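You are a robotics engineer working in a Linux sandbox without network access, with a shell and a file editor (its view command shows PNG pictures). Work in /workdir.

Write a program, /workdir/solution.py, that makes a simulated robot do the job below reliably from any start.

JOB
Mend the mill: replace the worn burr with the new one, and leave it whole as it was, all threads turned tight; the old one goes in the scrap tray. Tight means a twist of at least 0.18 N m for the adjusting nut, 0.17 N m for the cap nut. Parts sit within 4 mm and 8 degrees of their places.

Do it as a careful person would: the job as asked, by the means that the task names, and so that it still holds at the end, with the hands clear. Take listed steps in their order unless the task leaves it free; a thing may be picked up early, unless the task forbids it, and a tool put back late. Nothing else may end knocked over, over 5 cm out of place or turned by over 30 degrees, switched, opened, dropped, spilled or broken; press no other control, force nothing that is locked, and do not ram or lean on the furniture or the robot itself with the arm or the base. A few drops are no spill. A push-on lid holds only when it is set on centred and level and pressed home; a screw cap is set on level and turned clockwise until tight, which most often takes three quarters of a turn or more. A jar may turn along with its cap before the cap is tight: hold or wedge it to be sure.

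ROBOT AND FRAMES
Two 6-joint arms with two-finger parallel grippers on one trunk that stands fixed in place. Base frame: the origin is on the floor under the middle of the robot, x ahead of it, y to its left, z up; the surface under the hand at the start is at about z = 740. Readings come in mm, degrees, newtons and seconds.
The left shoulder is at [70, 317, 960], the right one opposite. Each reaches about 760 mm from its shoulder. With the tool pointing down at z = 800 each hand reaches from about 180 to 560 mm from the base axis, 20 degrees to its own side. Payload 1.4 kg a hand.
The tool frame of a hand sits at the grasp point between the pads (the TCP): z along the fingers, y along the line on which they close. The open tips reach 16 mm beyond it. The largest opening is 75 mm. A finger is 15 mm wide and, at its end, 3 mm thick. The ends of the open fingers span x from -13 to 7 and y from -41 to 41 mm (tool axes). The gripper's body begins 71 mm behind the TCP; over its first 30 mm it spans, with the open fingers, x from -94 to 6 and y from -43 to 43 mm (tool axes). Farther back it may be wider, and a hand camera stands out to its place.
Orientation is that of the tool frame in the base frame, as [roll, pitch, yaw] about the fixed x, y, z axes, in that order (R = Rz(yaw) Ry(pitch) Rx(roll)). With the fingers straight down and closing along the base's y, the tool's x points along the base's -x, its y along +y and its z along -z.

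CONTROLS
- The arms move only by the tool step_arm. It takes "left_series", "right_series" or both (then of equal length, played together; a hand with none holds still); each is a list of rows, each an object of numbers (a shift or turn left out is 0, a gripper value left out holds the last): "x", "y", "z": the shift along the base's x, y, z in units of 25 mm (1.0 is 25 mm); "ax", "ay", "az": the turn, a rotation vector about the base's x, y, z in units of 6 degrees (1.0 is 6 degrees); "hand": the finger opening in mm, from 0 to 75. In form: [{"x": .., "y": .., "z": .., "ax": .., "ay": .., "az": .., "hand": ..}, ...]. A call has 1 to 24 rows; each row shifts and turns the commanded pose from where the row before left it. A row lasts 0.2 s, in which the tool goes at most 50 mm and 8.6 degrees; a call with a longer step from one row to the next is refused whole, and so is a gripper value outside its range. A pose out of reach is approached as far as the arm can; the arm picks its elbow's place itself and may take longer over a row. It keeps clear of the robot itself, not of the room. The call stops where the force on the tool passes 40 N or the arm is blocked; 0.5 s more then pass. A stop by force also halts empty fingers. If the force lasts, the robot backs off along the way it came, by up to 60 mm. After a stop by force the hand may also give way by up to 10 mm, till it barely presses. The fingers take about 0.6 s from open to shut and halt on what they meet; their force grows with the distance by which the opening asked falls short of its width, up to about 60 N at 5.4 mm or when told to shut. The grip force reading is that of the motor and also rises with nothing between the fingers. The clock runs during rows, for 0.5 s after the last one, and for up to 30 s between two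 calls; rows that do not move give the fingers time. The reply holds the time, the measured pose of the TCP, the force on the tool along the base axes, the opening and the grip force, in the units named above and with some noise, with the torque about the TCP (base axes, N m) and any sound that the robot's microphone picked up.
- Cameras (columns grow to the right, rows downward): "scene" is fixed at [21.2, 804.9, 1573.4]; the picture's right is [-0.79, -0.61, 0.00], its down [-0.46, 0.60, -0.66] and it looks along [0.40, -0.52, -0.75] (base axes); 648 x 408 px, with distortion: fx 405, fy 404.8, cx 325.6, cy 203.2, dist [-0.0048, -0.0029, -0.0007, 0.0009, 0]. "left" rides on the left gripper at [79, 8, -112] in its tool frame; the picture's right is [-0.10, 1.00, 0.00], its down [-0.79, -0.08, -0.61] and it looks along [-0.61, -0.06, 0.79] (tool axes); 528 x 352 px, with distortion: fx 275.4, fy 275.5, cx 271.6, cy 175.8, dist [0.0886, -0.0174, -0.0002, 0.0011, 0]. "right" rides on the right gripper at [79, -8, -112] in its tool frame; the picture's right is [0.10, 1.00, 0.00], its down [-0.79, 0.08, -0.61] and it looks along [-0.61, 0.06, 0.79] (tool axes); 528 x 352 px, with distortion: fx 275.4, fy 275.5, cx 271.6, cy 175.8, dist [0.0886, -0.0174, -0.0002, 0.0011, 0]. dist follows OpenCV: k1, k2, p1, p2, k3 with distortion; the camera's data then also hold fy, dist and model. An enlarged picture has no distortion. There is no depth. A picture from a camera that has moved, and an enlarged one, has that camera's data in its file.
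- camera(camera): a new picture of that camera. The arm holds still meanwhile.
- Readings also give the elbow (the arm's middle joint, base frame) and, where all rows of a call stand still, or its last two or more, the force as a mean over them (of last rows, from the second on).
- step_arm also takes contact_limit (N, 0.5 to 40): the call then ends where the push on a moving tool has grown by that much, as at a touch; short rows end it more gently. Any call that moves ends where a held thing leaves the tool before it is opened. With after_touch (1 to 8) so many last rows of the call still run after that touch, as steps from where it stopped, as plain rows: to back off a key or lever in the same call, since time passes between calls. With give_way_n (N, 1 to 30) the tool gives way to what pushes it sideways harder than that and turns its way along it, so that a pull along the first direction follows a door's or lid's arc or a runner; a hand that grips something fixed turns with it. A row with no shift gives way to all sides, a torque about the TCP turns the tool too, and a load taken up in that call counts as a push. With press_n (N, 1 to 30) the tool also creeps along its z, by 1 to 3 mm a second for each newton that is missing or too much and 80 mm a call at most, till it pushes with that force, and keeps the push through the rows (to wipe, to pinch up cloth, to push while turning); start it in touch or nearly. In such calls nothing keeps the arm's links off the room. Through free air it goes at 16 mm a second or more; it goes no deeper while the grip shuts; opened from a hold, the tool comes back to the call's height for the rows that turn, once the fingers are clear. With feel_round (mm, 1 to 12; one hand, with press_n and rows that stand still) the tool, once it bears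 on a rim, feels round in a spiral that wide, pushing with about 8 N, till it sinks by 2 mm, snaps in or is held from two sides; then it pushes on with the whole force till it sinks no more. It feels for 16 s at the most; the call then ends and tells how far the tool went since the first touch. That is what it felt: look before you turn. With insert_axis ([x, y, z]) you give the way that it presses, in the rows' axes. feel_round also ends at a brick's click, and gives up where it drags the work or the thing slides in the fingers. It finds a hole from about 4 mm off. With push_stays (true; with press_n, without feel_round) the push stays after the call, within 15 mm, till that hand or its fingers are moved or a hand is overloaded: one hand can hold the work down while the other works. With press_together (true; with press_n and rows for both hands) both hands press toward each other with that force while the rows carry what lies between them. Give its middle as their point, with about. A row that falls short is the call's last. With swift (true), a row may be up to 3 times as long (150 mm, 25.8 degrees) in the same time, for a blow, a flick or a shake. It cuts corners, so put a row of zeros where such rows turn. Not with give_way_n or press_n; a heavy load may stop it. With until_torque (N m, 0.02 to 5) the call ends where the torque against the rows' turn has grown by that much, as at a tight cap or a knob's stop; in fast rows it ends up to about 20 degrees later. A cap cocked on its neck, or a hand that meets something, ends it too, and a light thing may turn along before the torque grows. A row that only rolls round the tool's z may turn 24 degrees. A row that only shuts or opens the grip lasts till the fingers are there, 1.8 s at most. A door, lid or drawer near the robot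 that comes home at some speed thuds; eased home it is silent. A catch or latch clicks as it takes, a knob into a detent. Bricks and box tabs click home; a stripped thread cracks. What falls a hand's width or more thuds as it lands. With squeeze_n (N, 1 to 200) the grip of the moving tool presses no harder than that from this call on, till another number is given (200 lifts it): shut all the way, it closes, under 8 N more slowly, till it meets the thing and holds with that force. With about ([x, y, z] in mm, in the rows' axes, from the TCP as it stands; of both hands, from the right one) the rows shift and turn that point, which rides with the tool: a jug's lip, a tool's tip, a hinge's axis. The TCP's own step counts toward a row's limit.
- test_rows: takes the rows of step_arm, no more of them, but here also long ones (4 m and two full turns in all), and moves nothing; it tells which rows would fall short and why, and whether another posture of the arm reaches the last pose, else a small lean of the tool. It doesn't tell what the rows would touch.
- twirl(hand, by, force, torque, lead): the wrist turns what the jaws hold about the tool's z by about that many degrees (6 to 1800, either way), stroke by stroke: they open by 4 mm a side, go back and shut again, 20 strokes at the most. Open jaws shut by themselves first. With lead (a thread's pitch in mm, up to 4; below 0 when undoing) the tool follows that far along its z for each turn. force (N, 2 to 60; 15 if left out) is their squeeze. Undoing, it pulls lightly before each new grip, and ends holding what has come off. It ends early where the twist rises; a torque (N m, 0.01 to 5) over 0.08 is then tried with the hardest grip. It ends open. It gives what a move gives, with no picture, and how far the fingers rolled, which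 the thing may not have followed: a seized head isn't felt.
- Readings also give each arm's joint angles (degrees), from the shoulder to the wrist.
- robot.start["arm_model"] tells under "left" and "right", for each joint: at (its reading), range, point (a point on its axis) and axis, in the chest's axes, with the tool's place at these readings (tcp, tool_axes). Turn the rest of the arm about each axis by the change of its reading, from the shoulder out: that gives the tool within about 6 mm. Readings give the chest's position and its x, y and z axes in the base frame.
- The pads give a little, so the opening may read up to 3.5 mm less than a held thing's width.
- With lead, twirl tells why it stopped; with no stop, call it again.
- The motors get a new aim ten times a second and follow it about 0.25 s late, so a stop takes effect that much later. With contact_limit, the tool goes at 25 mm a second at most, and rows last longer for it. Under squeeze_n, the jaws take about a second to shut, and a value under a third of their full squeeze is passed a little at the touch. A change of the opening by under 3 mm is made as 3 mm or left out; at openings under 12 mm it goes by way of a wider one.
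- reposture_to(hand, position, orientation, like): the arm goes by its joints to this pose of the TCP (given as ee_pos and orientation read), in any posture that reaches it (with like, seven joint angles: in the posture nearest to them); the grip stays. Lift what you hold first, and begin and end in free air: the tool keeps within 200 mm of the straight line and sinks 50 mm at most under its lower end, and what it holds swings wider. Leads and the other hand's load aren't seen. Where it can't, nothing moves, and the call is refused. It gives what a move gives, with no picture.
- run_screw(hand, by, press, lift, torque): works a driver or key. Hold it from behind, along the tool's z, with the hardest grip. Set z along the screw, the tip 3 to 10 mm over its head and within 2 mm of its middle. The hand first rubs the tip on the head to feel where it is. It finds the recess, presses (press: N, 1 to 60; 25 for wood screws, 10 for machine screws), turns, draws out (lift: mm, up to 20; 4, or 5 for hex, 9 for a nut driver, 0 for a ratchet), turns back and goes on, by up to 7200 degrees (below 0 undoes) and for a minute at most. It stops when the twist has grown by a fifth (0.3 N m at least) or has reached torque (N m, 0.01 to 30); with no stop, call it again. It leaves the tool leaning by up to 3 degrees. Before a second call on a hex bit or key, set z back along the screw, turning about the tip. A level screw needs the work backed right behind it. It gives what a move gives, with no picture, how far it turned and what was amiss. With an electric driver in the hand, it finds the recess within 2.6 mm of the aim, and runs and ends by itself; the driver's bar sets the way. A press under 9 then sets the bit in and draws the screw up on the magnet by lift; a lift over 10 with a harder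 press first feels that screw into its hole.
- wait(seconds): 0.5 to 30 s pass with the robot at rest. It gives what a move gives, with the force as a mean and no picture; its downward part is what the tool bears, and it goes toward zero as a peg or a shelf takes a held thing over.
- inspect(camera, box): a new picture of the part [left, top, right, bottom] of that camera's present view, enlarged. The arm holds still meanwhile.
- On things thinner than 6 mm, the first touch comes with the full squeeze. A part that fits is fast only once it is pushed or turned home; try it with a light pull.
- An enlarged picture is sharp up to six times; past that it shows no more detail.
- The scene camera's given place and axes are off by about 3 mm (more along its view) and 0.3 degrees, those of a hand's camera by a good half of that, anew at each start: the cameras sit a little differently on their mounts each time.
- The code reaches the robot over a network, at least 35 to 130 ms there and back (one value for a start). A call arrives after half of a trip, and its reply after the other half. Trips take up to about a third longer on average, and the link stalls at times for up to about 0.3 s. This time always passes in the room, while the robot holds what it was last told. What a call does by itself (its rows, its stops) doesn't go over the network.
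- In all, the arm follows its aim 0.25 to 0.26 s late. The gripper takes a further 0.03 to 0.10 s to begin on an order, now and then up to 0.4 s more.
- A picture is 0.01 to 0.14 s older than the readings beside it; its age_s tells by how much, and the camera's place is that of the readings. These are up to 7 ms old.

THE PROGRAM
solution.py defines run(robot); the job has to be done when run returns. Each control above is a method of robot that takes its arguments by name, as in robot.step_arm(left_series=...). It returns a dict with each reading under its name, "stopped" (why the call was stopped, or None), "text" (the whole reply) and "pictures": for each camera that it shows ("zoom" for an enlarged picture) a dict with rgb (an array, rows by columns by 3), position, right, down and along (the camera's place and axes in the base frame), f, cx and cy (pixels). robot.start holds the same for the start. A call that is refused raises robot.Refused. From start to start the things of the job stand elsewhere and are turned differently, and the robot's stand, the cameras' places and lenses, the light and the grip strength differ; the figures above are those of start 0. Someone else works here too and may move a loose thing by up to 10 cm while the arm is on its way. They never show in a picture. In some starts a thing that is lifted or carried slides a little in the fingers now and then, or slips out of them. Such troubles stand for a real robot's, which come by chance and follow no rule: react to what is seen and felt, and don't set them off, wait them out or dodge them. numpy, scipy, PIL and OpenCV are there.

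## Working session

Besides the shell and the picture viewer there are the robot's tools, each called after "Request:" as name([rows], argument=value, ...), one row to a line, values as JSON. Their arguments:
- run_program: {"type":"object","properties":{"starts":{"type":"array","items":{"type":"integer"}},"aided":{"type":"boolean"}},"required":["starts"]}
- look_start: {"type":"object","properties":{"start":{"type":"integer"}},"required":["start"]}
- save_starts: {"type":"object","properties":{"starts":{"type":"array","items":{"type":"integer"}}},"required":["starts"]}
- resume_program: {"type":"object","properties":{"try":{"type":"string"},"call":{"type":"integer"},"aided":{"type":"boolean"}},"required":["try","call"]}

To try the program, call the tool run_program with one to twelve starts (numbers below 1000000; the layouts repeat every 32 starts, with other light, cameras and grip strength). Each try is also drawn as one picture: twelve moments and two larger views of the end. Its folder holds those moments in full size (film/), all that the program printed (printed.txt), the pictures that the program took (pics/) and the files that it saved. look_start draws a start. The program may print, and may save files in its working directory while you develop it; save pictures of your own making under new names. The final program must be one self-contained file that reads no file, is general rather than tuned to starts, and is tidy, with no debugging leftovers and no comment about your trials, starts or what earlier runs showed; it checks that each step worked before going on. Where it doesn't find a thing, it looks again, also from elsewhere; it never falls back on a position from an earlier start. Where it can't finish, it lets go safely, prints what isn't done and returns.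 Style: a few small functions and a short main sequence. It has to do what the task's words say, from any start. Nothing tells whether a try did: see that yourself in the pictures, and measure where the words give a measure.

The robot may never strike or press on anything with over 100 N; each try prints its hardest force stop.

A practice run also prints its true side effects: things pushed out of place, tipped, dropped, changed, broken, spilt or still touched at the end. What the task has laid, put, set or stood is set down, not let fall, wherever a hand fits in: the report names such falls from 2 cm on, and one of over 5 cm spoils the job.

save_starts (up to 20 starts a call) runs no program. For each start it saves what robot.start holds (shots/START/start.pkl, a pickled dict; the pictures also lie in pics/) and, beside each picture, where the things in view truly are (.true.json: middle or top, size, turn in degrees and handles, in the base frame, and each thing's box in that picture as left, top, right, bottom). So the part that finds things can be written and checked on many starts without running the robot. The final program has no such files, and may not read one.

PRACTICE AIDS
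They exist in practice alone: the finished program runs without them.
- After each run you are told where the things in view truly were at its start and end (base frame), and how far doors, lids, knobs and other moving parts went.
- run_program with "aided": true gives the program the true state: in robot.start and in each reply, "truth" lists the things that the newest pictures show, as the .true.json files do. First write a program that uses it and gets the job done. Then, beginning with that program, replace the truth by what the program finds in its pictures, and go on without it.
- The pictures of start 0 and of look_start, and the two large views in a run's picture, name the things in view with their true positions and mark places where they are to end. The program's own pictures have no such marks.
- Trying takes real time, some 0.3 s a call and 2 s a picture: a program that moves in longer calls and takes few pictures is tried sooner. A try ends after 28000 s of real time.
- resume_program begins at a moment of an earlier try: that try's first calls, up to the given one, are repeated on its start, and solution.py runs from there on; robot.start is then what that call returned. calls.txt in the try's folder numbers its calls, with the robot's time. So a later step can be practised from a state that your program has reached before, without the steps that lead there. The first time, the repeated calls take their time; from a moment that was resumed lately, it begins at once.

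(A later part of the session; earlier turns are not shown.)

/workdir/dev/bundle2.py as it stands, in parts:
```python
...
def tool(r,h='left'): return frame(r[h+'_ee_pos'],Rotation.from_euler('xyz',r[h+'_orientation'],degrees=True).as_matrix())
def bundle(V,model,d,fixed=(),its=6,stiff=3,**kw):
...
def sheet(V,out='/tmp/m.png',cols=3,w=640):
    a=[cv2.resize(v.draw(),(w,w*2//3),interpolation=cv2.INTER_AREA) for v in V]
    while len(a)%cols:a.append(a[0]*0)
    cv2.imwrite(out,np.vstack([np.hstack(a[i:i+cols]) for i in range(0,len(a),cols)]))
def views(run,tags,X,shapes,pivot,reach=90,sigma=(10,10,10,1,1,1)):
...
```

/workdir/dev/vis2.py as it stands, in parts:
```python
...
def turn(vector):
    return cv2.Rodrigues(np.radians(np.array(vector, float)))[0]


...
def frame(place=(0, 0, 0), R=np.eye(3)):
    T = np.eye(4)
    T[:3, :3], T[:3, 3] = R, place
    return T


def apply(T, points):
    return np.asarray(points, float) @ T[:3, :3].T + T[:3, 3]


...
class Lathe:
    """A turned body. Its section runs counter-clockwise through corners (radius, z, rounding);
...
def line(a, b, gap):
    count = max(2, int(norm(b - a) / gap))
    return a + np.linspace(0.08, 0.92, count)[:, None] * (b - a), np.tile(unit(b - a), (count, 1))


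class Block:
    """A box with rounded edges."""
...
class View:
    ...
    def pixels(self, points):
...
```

View /tmp/m.png

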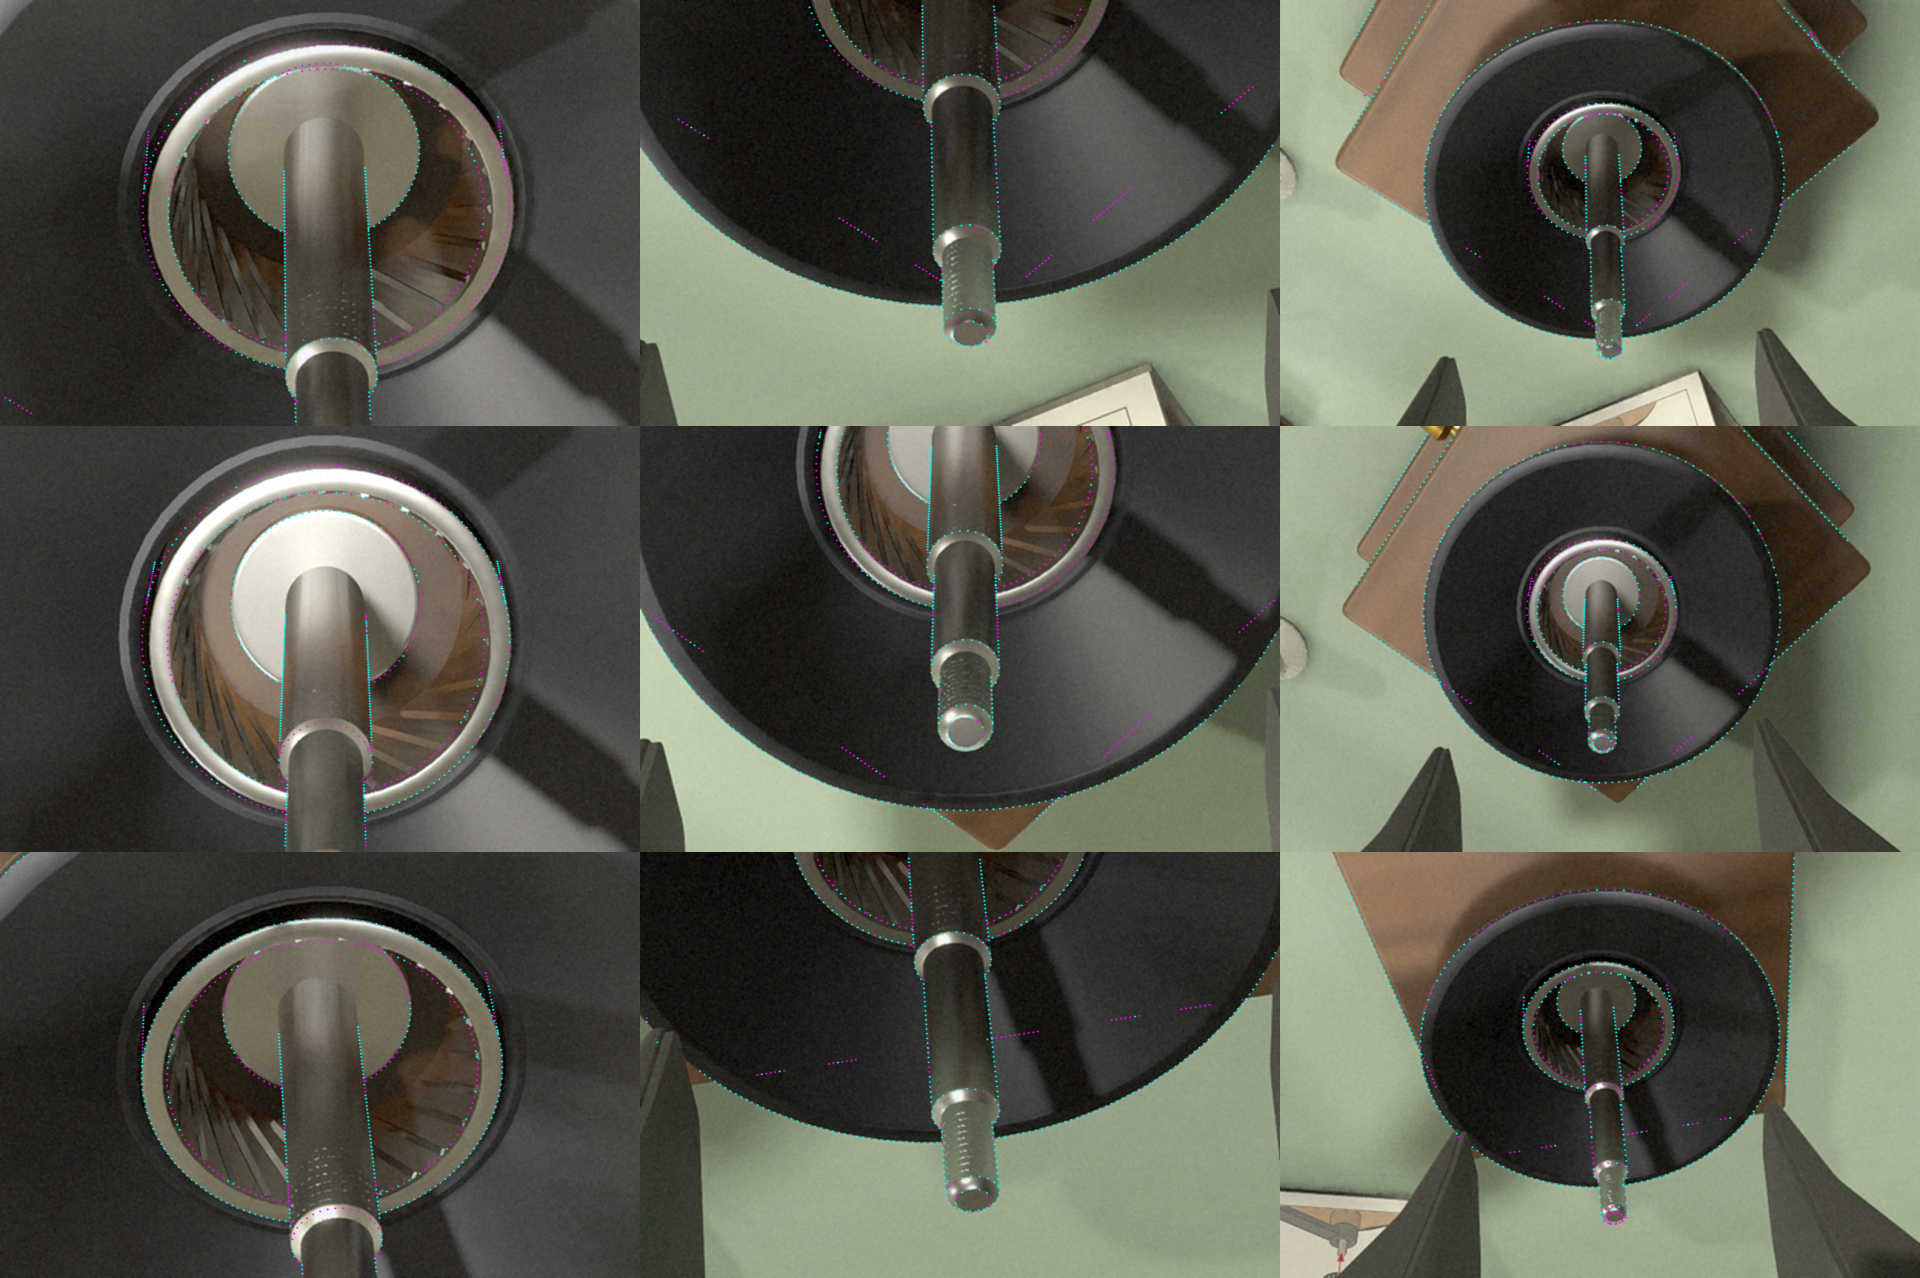

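```bash
cd /workdir; cat > /tmp/b4.py <<'E'
import sys;sys.path.insert(0,'/workdir/dev')
from bundle2 import *
def crank(R,h,rb,w,z0,z1,L,rB,hB,k0,zk1,K,zk2,k3,zk3):
    return [Lathe((rb,0,0),(R,0,.8),(R,h,.8),(rb,h,0)),Block([8,-w,z0],[L,w,z1],.8),
      Lathe((0,0),(rB,0,.8),(rB,hB),(k0,hB+1),(K,zk1,10),(K,zk2,10),(k3,zk3,2),(0,zk3),at=(L,0,0))]
d=dict(R=10,h=12,rb=4.6,w=6,z0=6,z1=12,L=86,rB=8,hB=13,k0=8,zk1=22,K=13,zk2=33,k3=7,zk3=41)
X=frame([412,400,740],turn([0,0,20]))
V=views('011_start14',['crank%d'%k for k in range(6)],X,crank(**d),(40,0,10),reach=40,sigma=(10,10,10,.5,.5,3))
bundle(V,crank,d,fixed=['R','h'],pivot=(40,0,10),its=10,sigma=(10,10,10,.3,.3,3))
sheet(V,cols=3,w=640)
E
python3 /tmp/b4.py
```

```text
crank0 q 0.81 [408.35 401.17 736.89] [-1.26 -1.1  57.28]
crank1 q 0.56 [408.55 401.38 739.62] [-0.73  0.97 57.29]
crank2 q 0.52 [407.68 401.12 737.89] [-1.56  0.61 57.28]
crank3 q 0.85 [403.83 402.58 736.3 ] [-0.15 -0.13 57.3 ]
crank4 q 0.67 [410.68 403.26 738.52] [-0.39 -0.73 57.29]
crank5 q 0.54 [403.   400.25 735.93] [ 0.41 -0.22 57.3 ]
{'R': 10.0, 'h': 12.0, 'rb': 4.51, 'w': 5.88, 'z0': 6.59, 'z1': 10.88, 'L': 86.17, 'rB': 8.58, 'hB': 10.9, 'k0': 7.52, 'zk1': 24.33, 'K': 12.85, 'zk2': 34.24, 'k3': 8.54, 'zk3': 40.68} q 0.905 0.880 r 0.206
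{'R': 10.0, 'h': 12.0, 'rb': 4.51, 'w': 5.88, 'z0': 6.61, 'z1': 10.9, 'L': 86.16, 'rB': 8.58, 'hB': 10.78, 'k0': 7.44, 'zk1': 24.38, 'K': 12.85, 'zk2': 34.28, 'k3': 8.53, 'zk3': 40.73} q 0.905 0.875 r 0.201
```

View /tmp/m.png

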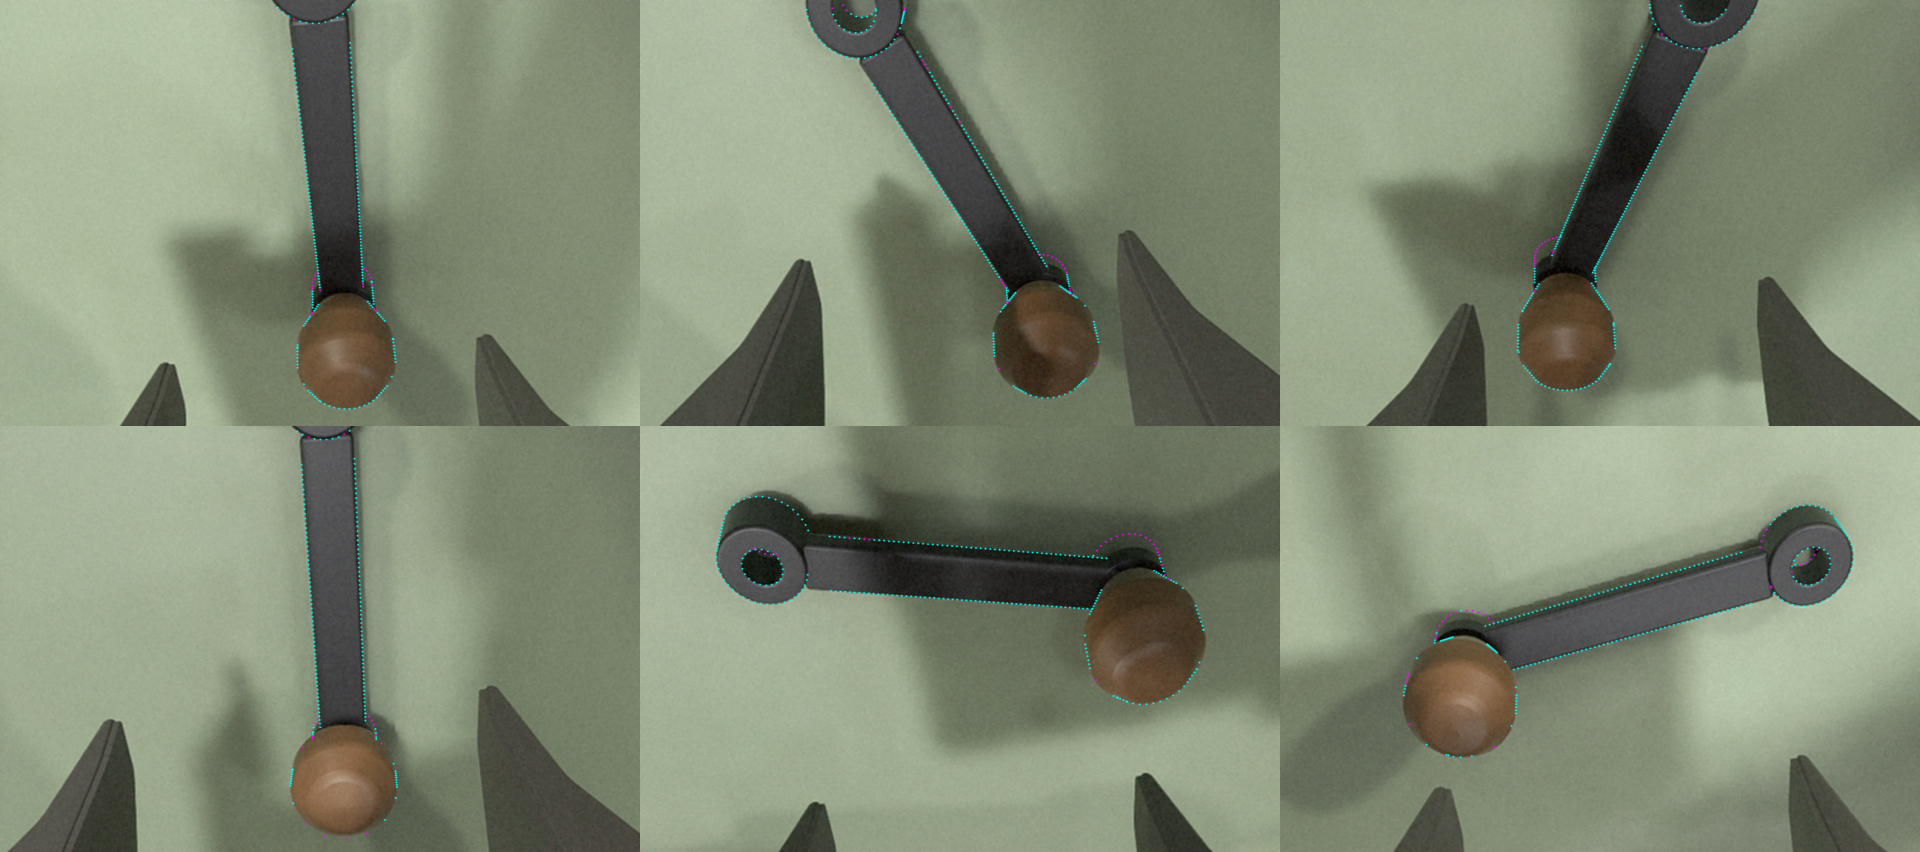

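```bash
cd /workdir; cat > /tmp/b4.py <<'E'
import sys;sys.path.insert(0,'/workdir/dev')
from bundle2 import *
def crank(R,h,rb,w,z0,z1,L,zB,rB,hB,k0,zk1,K,zk2,k3,zk3):
    return [Lathe((rb,0),(R,0,.8),(R,h,.8),(rb,h,0)),Block([8,-w,z0],[L,w,z1],.8),
      Lathe((0,zB),(rB,zB,.8),(rB,hB),(k0,hB+1),(K,zk1,10),(K,zk2,10),(k3,zk3,2),(0,zk3),at=(L,0,0))]
d=dict(R=10,h=12,rb=4.5,w=6,z0=7,z1=11.5,L=86,zB=5,rB=8.6,hB=11.5,k0=7.5,zk1=24.5,K=12.9,zk2=34.3,k3=8.5,zk3=41)
X=frame([412,400,740],turn([0,0,20]))
V=views('011_start14',['crank%d'%k for k in range(6)],X,crank(**d),(40,0,10),reach=40,sigma=(10,10,10,.5,5,3))
bundle(V,crank,d,fixed=['R','h'],pivot=(40,0,10),its=12,stiff=.5,sigma=(10,10,10,.5,5,3))
for v in V: print((v.cam@v.T)[:3,3],(v.cam@v.T)[:3,2]*57.3)
E
python3 /tmp/b4.py; python3 - <<'E'
import pickle,cv2,numpy as np,sys
sys.path.insert(0,'/workdir/dev')
from bundle2 import *
L=pickle.load(open('/workdir/runs/011_start14/log.pkl','rb'))
out=[]
for l in L:
    if l['tag'] in('f75','f40'):
        v=View(l['pic']);C=inv(tool(l['r']))@v.pose;w=l['r']['left_gripper_width']
        im=cv2.resize((255*(l['pic']['rgb'][:,:,::-1]/255.)**.5).astype(np.uint8),None,fx=3,fy=3,interpolation=cv2.INTER_CUBIC)
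        for s in(1,-1):
          for z in (16,10,0,-10,-20,-30):
            for (x,y,c) in((6,0,(0,0,255)),(6,3,(0,255,0)),(6,10,(0,255,255)),(-2-.72*(16-z),0,(255,0,0))):
                u=v.pixels(apply(inv(C),[x,s*(w/2+y),z]));cv2.circle(im,tuple(np.int32((u+.5)*3-.5)),3,c,-1)
        out.append(im[100:900])
cv2.imwrite('/tmp/m.png',np.vstack(out))
E
```

```text
crank0 q 0.94 [408.13 401.09 736.92] [-0.09 -0.65 57.3 ]
crank1 q 0.69 [409.22 401.35 737.08] [-0.39 -0.47 57.3 ]
crank2 q 0.92 [407.32 400.91 738.34] [-0.16 -0.13 57.3 ]
crank3 q 0.92 [403.48 402.45 735.92] [ 0.42 -0.02 57.3 ]
crank4 q 0.90 [410.6  402.78 737.69] [ 0.35 -0.93 57.29]
crank5 q 0.93 [403.08 400.12 736.21] [ 0.58 -0.1  57.3 ]
{'R': 10.0, 'h': 12.0, 'rb': 4.51, 'w': 5.89, 'z0': 6.75, 'z1': 10.97, 'L': 85.97, 'zB': 10.11, 'rB': 8.89, 'hB': 5.7, 'k0': 4.9, 'zk1': 24.23, 'K': 12.85, 'zk2': 34.55, 'k3': 8.56, 'zk3': 40.89} q 0.929 0.766 r 0.175
{'R': 10.0, 'h': 12.0, 'rb': 4.51, 'w': 5.87, 'z0': 6.71, 'z1': 11.0, 'L': 85.97, 'zB': 10.65, 'rB': 8.91, 'hB': 5.7, 'k0': 4.92, 'zk1': 24.23, 'K': 12.84, 'zk2': 34.42, 'k3': 8.54, 'zk3': 40.83} q 0.925 0.740 r 0.157
[407.   400.69 739.41] [ 1.11 -0.31 57.29]
[409.38 401.19 736.74] [-0.72 -0.23 57.29]
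[406.15 399.66 740.95] [ 1.24 -0.31 57.29]
[402.35 402.22 741.13] [ 3.39  0.62 57.2 ]
[410.69 402.56 737.62] [-0.45  0.02 57.3 ]
[403.07 400.32 736.23] [ 0.43 -1.55 57.28]
```

View /tmp/m.png

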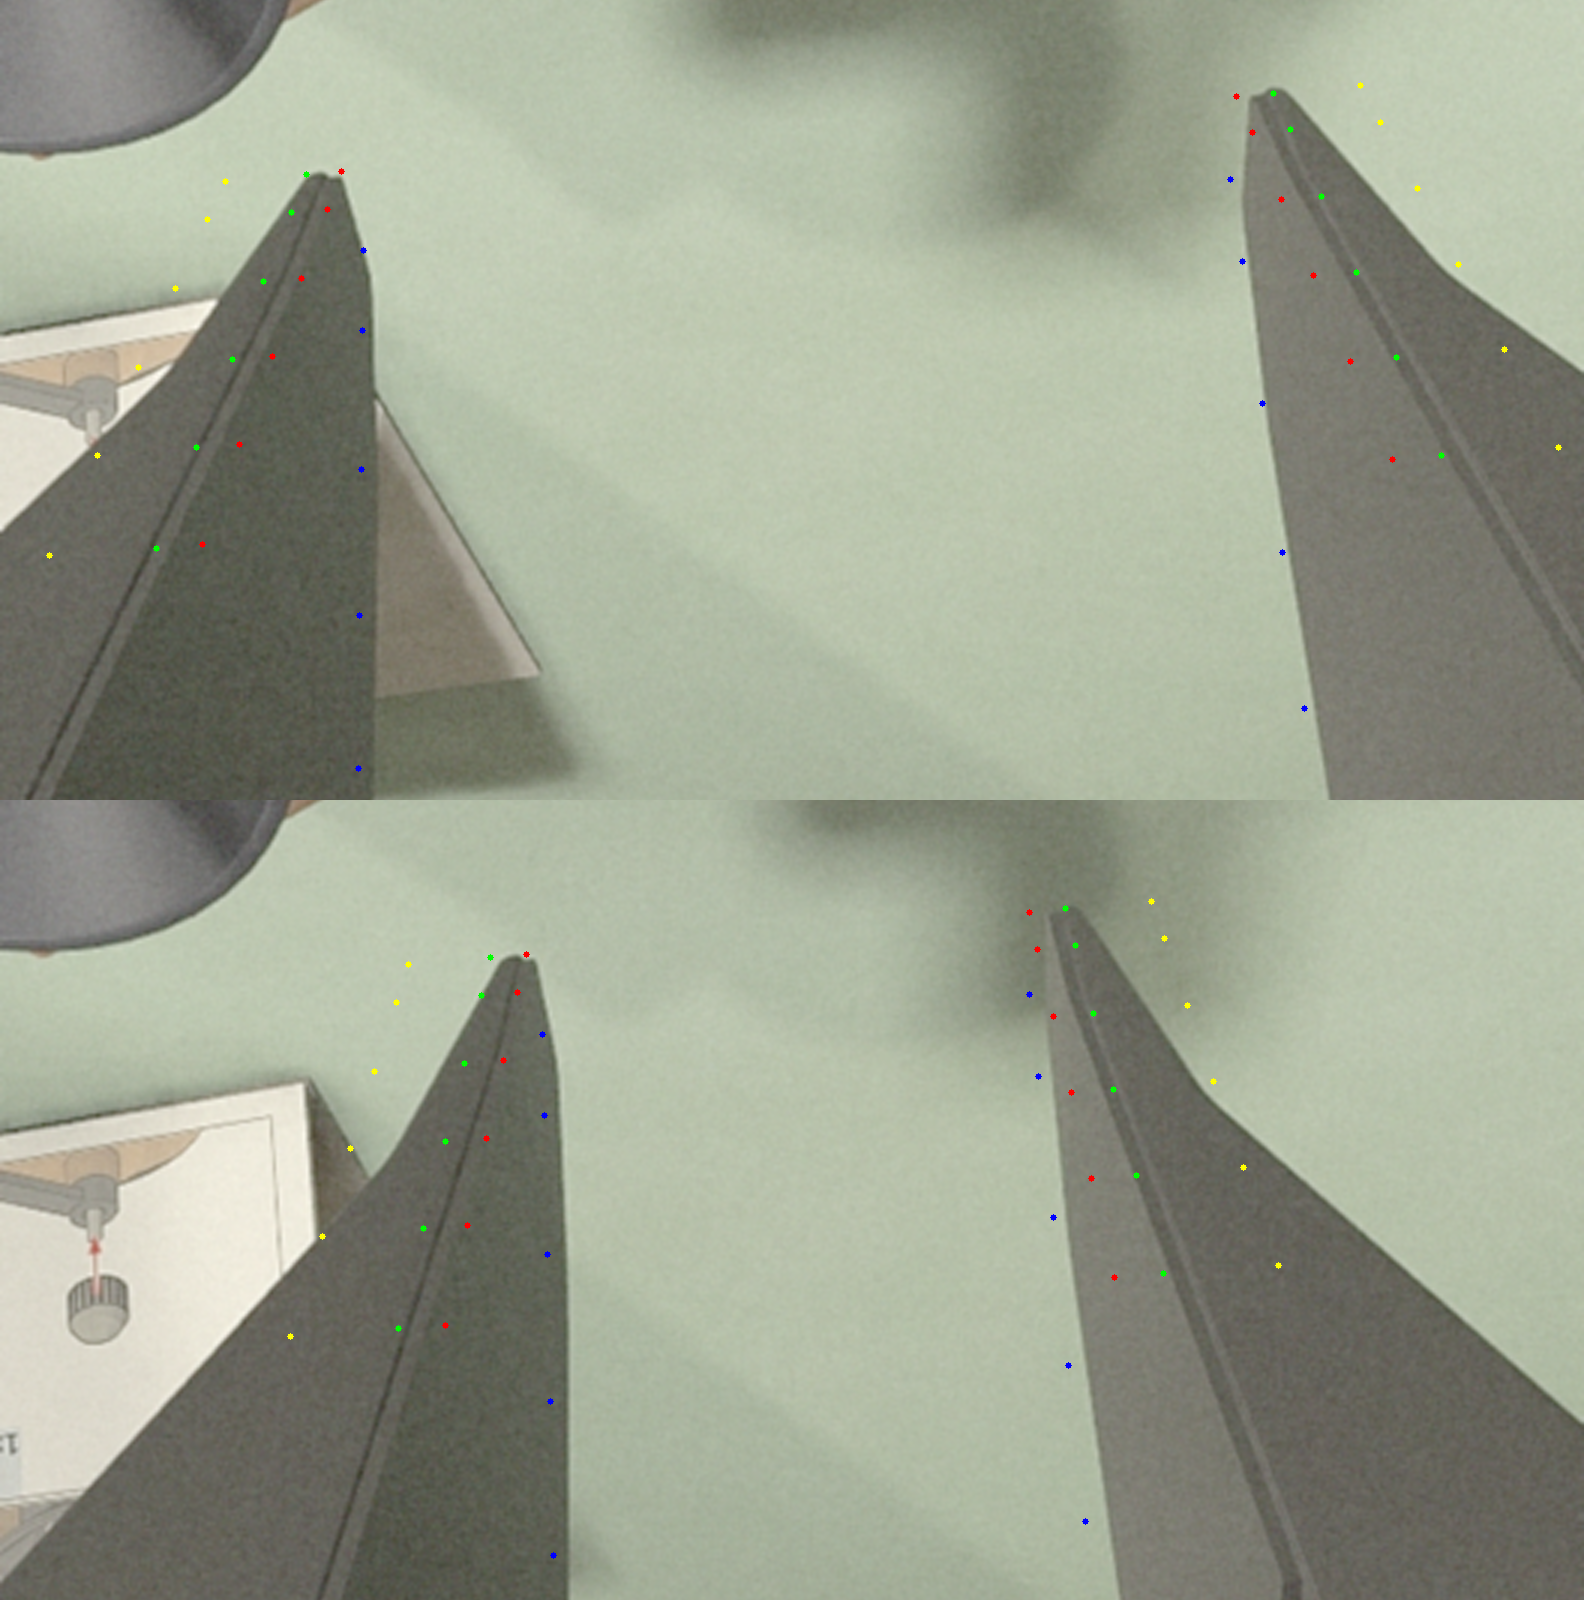

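```bash
cd /workdir; cat > /tmp/b5.py <<'E'
import sys;sys.path.insert(0,'/workdir/dev')
from bundle2 import *
class Wire:
    def __init__(s,*paths): s.paths=[np.array(p,float) for p in paths]
    def holds(s,X): return np.zeros(X.shape[:-1],bool)
    def edges(s,eye,gap):
        for p in s.paths:
            for a,b in zip(p,p[1:]): yield line(a,b,gap)
def fingers(y0,y1,z1,y2,x3,x4,yt):
    h=37.5
    return [Wire(*[np.array(p)*[1,s,1] for s in(1,-1) for p in([(6,h+y2,-35),(6,h+y1,z1),(6,h+y0,16)],[(6,h+yt,16),(x3,h+yt,16),(x4,h+yt,-25)])])]
d=dict(y0=2.7,y1=9,z1=-10,y2=27,x3=-3.5,x4=-32,yt=0)
V=[]
for s in range(32):
    st=pickle.load(open(f'/workdir/shots/{s}/start.pkl','rb'))
    for h in('left','right'):
        v=View(st['pictures'][h]);v.C=inv(tool(st,h))@v.pose;v.scr=[];v.T0=inv(v.C)
        v.T,q=v.fit(fingers(**d),v.T0,reach=8,sigma=(2,2,2,.15,.15,.15));v.h=h;v.q=q;V.append(v)
print(np.round([v.q for v in V],2))
for k in range(2):
    d=bundle(V,fingers,d,fixed=['yt'],its=2,sigma=(2,2,2,.05,.05,.05))
    E=np.array([(inv(v.T0)@v.T)[:3,3] for v in V]);print(E.mean(0),E.std(0),E[::2].mean(0),E[1::2].mean(0))
    for v in V: v.T,q=v.fit(fingers(**d),v.T0,reach=8,sigma=(2,2,2,.15,.15,.15));v.q=q
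print(np.round([v.q for v in V],2))
E=np.array([(inv(v.T0)@v.T)[:3,3] for v in V]);print(E.mean(0),E.std(0),E[::2].mean(0),E[1::2].mean(0));print(E[28:30],np.abs(E).max(0))
sheet(V[:4],cols=2,w=900)
E
python3 /tmp/b5.py
```

```text
[0.6  0.65 0.63 0.65 0.59 0.63 0.65 0.63 0.63 0.63 0.63 0.61 0.62 0.63 0.64 0.64 0.62 0.6  0.62 0.67 0.62 0.64 0.56 0.6  0.61 0.62 0.62 0.65 0.62 0.62 0.62 0.62 0.62 0.63 0.65 0.65 0.64 0.62 0.68
 0.64 0.66 0.6  0.7  0.6  0.63 0.61 0.68 0.66 0.6  0.61 0.68 0.64 0.67 0.65 0.63 0.62 0.66 0.65 0.67 0.62 0.67 0.62 0.62 0.59]
{'y0': 2.94, 'y1': 7.7, 'z1': -12.05, 'y2': 26.22, 'x3': -6.6, 'x4': -35.96, 'yt': 0.0} q 0.628 0.561 r 0.431
{'y0': 2.28, 'y1': 7.72, 'z1': -14.37, 'y2': 25.05, 'x3': -7.65, 'x4': -36.05, 'yt': 0.0} q 0.783 0.703 r 0.233
[-0.14 -0.16 -1.22] [1.65 1.3  1.89] [-0.02 -0.04 -1.17] [-0.27 -0.29 -1.26]
{'y0': 1.98, 'y1': 7.8, 'z1': -16.12, 'y2': 24.24, 'x3': -8.08, 'x4': -36.44, 'yt': 0.0} q 0.807 0.737 r 0.195
{'y0': 1.82, 'y1': 7.86, 'z1': -16.77, 'y2': 23.68, 'x3': -8.25, 'x4': -36.53, 'yt': 0.0} q 0.831 0.775 r 0.186
[ 0.83 -0.16 -1.25] [1.64 1.3  1.89] [ 0.96 -0.01 -1.2 ] [ 0.7  -0.32 -1.31]
[0.84 0.85 0.79 0.83 0.84 0.82 0.82 0.86 0.83 0.83 0.84 0.84 0.83 0.87 0.84 0.82 0.83 0.84 0.79 0.84 0.84 0.82 0.81 0.82 0.79 0.85 0.85 0.83 0.82 0.86 0.84 0.85 0.83 0.83 0.84 0.85 0.84 0.84 0.83
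 0.83 0.83 0.78 0.84 0.83 0.84 0.84 0.84 0.84 0.83 0.83 0.88 0.84 0.84 0.83 0.82 0.83 0.87 0.84 0.85 0.87 0.85 0.85 0.84 0.84]
[ 0.95 -0.16 -1.22] [1.63 1.3  1.85] [ 1.08 -0.   -1.17] [ 0.82 -0.32 -1.27]
[[ 2.54  0.61 -1.72]
 [ 3.43  0.49 -2.19]] [4.54 3.28 5.46]
```

View /tmp/m.png

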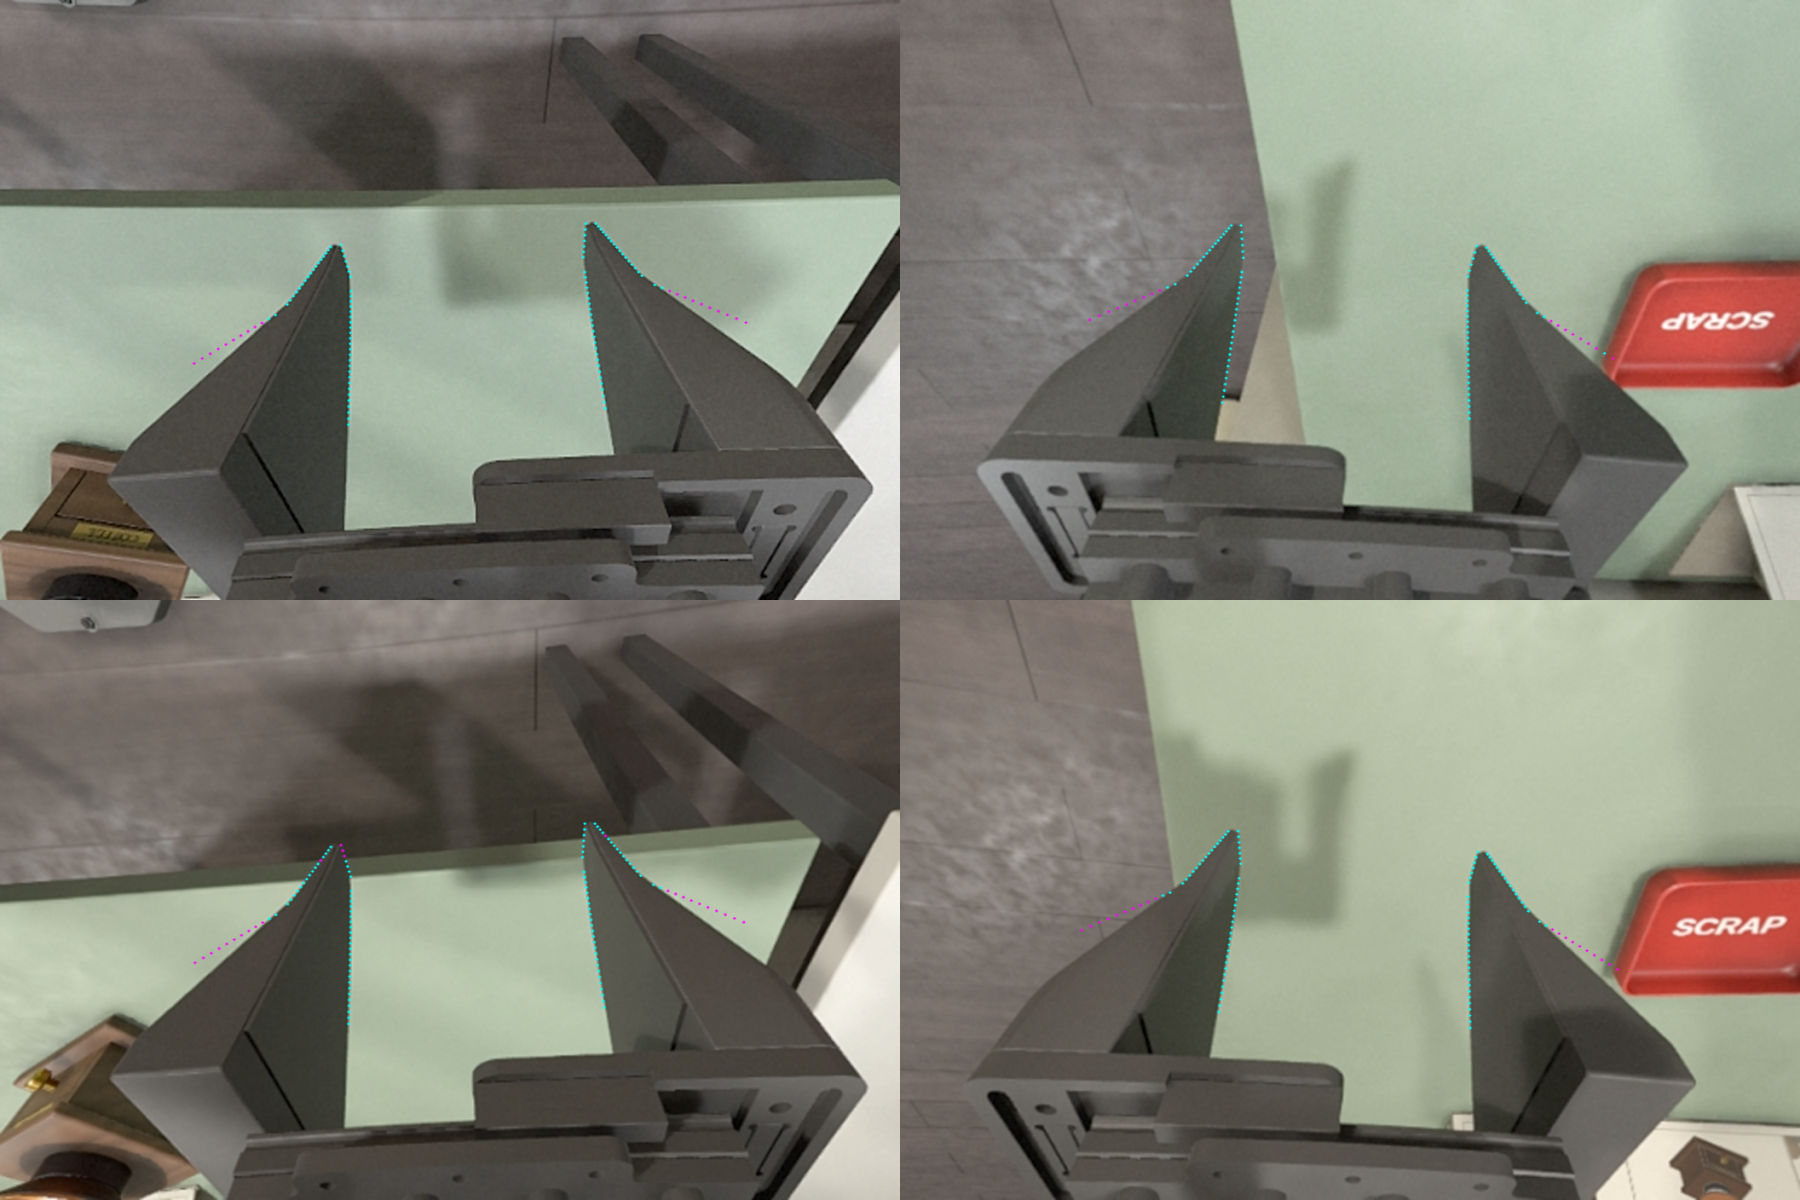

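```bash
cd /workdir; cat > /tmp/b5.py <<'E'
import sys;sys.path.insert(0,'/workdir/dev')
from bundle2 import *
class Wire:
    def __init__(s,*paths): s.paths=[np.array(p,float) for p in paths]
    def holds(s,X): return np.zeros(X.shape[:-1],bool)
    def edges(s,eye,gap):
        for p in s.paths:
            for a,b in zip(p,p[1:]): yield line(a,b,gap)
def fingers(y0,y1,z1,y2,x3,x4,yt,zt,w=75):
    h=w/2
    return [Wire(*[np.array(p)*[1,s,1] for s in(1,-1) for p in([(6,h+y2,-30),(6,h+y1,z1),(6,h+y0,zt),(6,h+yt,zt),(x3,h+yt,zt),(x4,h+yt,-25)],)])]
d=dict(y0=2.5,y1=7.8,z1=-10,y2=18,x3=-6,x4=-36,yt=0.3,zt=16)
L=pickle.load(open('/workdir/runs/011_start14/log.pkl','rb'))
Z=[]
for l in L:
    if l['tag'] in('f75','f40','f20'):
        v=View(l['pic']);v.C=inv(tool(l['r']))@v.pose;v.w=l['r']['left_gripper_width'];v.scr=[];v.T0=inv(v.C)
        v.T,q=v.fit(fingers(**d,w=v.w),v.T0,reach=12,sigma=(2,2,2,.15,.15,.15));Z.append(v);print(v.w,q)
d=bundle(Z[:1],fingers,d,fixed=['yt','zt'],its=8,stiff=.3,sigma=(.3,.3,.3,.05,.05,.05))
for v in Z:
    v.T,q=v.fit(fingers(**d,w=v.w),v.T0,reach=12,sigma=(3,3,3,.05,.05,.05));print(v.w,q,(inv(v.T0)@v.T)[:3,3])
V=[]
for s in range(32):
    st=pickle.load(open(f'/workdir/shots/{s}/start.pkl','rb'))
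    for h in('left','right'):
        v=View(st['pictures'][h]);v.C=inv(tool(st,h))@v.pose;v.scr=[];v.T0=inv(v.C)
        v.T,q=v.fit(fingers(**d),v.T0,reach=8,sigma=(3,3,3,.15,.15,.15));v.h=h;v.q=q;V.append(v)
print(np.round([v.q for v in V],2))
E=np.array([(inv(v.T0)@v.T)[:3,3] for v in V]);print(E.mean(0),E.std(0),E[::2].mean(0),E[1::2].mean(0));print(E[28:30],np.abs(E).max(0));print(np.corrcoef(E[::2,0],E[1::2,0]))
sheet(Z+V[:1],cols=2,w=900)
E
python3 /tmp/b5.py
```

```text
74.8 0.7522522522522522
42.0 0.6596638655462185
20.0 0.597457627118644
{'y0': 3.11, 'y1': 7.98, 'z1': -11.22, 'y2': 16.09, 'x3': -7.48, 'x4': -35.63, 'yt': 0.3, 'zt': 16.0} q 0.938 0.938 r 0.157
{'y0': 3.11, 'y1': 7.98, 'z1': -11.2, 'y2': 16.1, 'x3': -7.49, 'x4': -35.63, 'yt': 0.3, 'zt': 16.0} q 0.938 0.938 r 0.161
74.8 0.9388646288209607 [ 0.6   0.65 -0.95]
42.0 0.85 [ 0.16  1.14 -0.86]
20.0 0.8083333333333333 [-0.21  0.63 -0.29]
[1.   1.   0.96 1.   1.   1.   1.   1.   0.97 1.   1.   1.   1.   1.   1.   0.98 1.   1.   0.94 0.98 1.   0.97 0.96 1.   0.97 1.   0.99 1.   1.   0.99 1.   1.   1.   1.   1.   1.   0.97 1.   0.97
 1.   0.97 0.93 0.98 1.   1.   0.99 0.99 1.   1.   0.97 1.   1.   0.99 1.   0.96 1.   1.   1.   0.99 1.   1.   1.   1.   0.98]
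[-0.68 -0.17 -0.27] [1.66 1.3  1.88] [-0.56 -0.1  -0.23] [-0.8  -0.23 -0.31]
[[ 0.9   0.55 -0.93]
 [ 1.89  0.6  -1.17]] [4.5  3.21 4.67]
[[ 1.  -0.1]
 [-0.1  1. ]]
```

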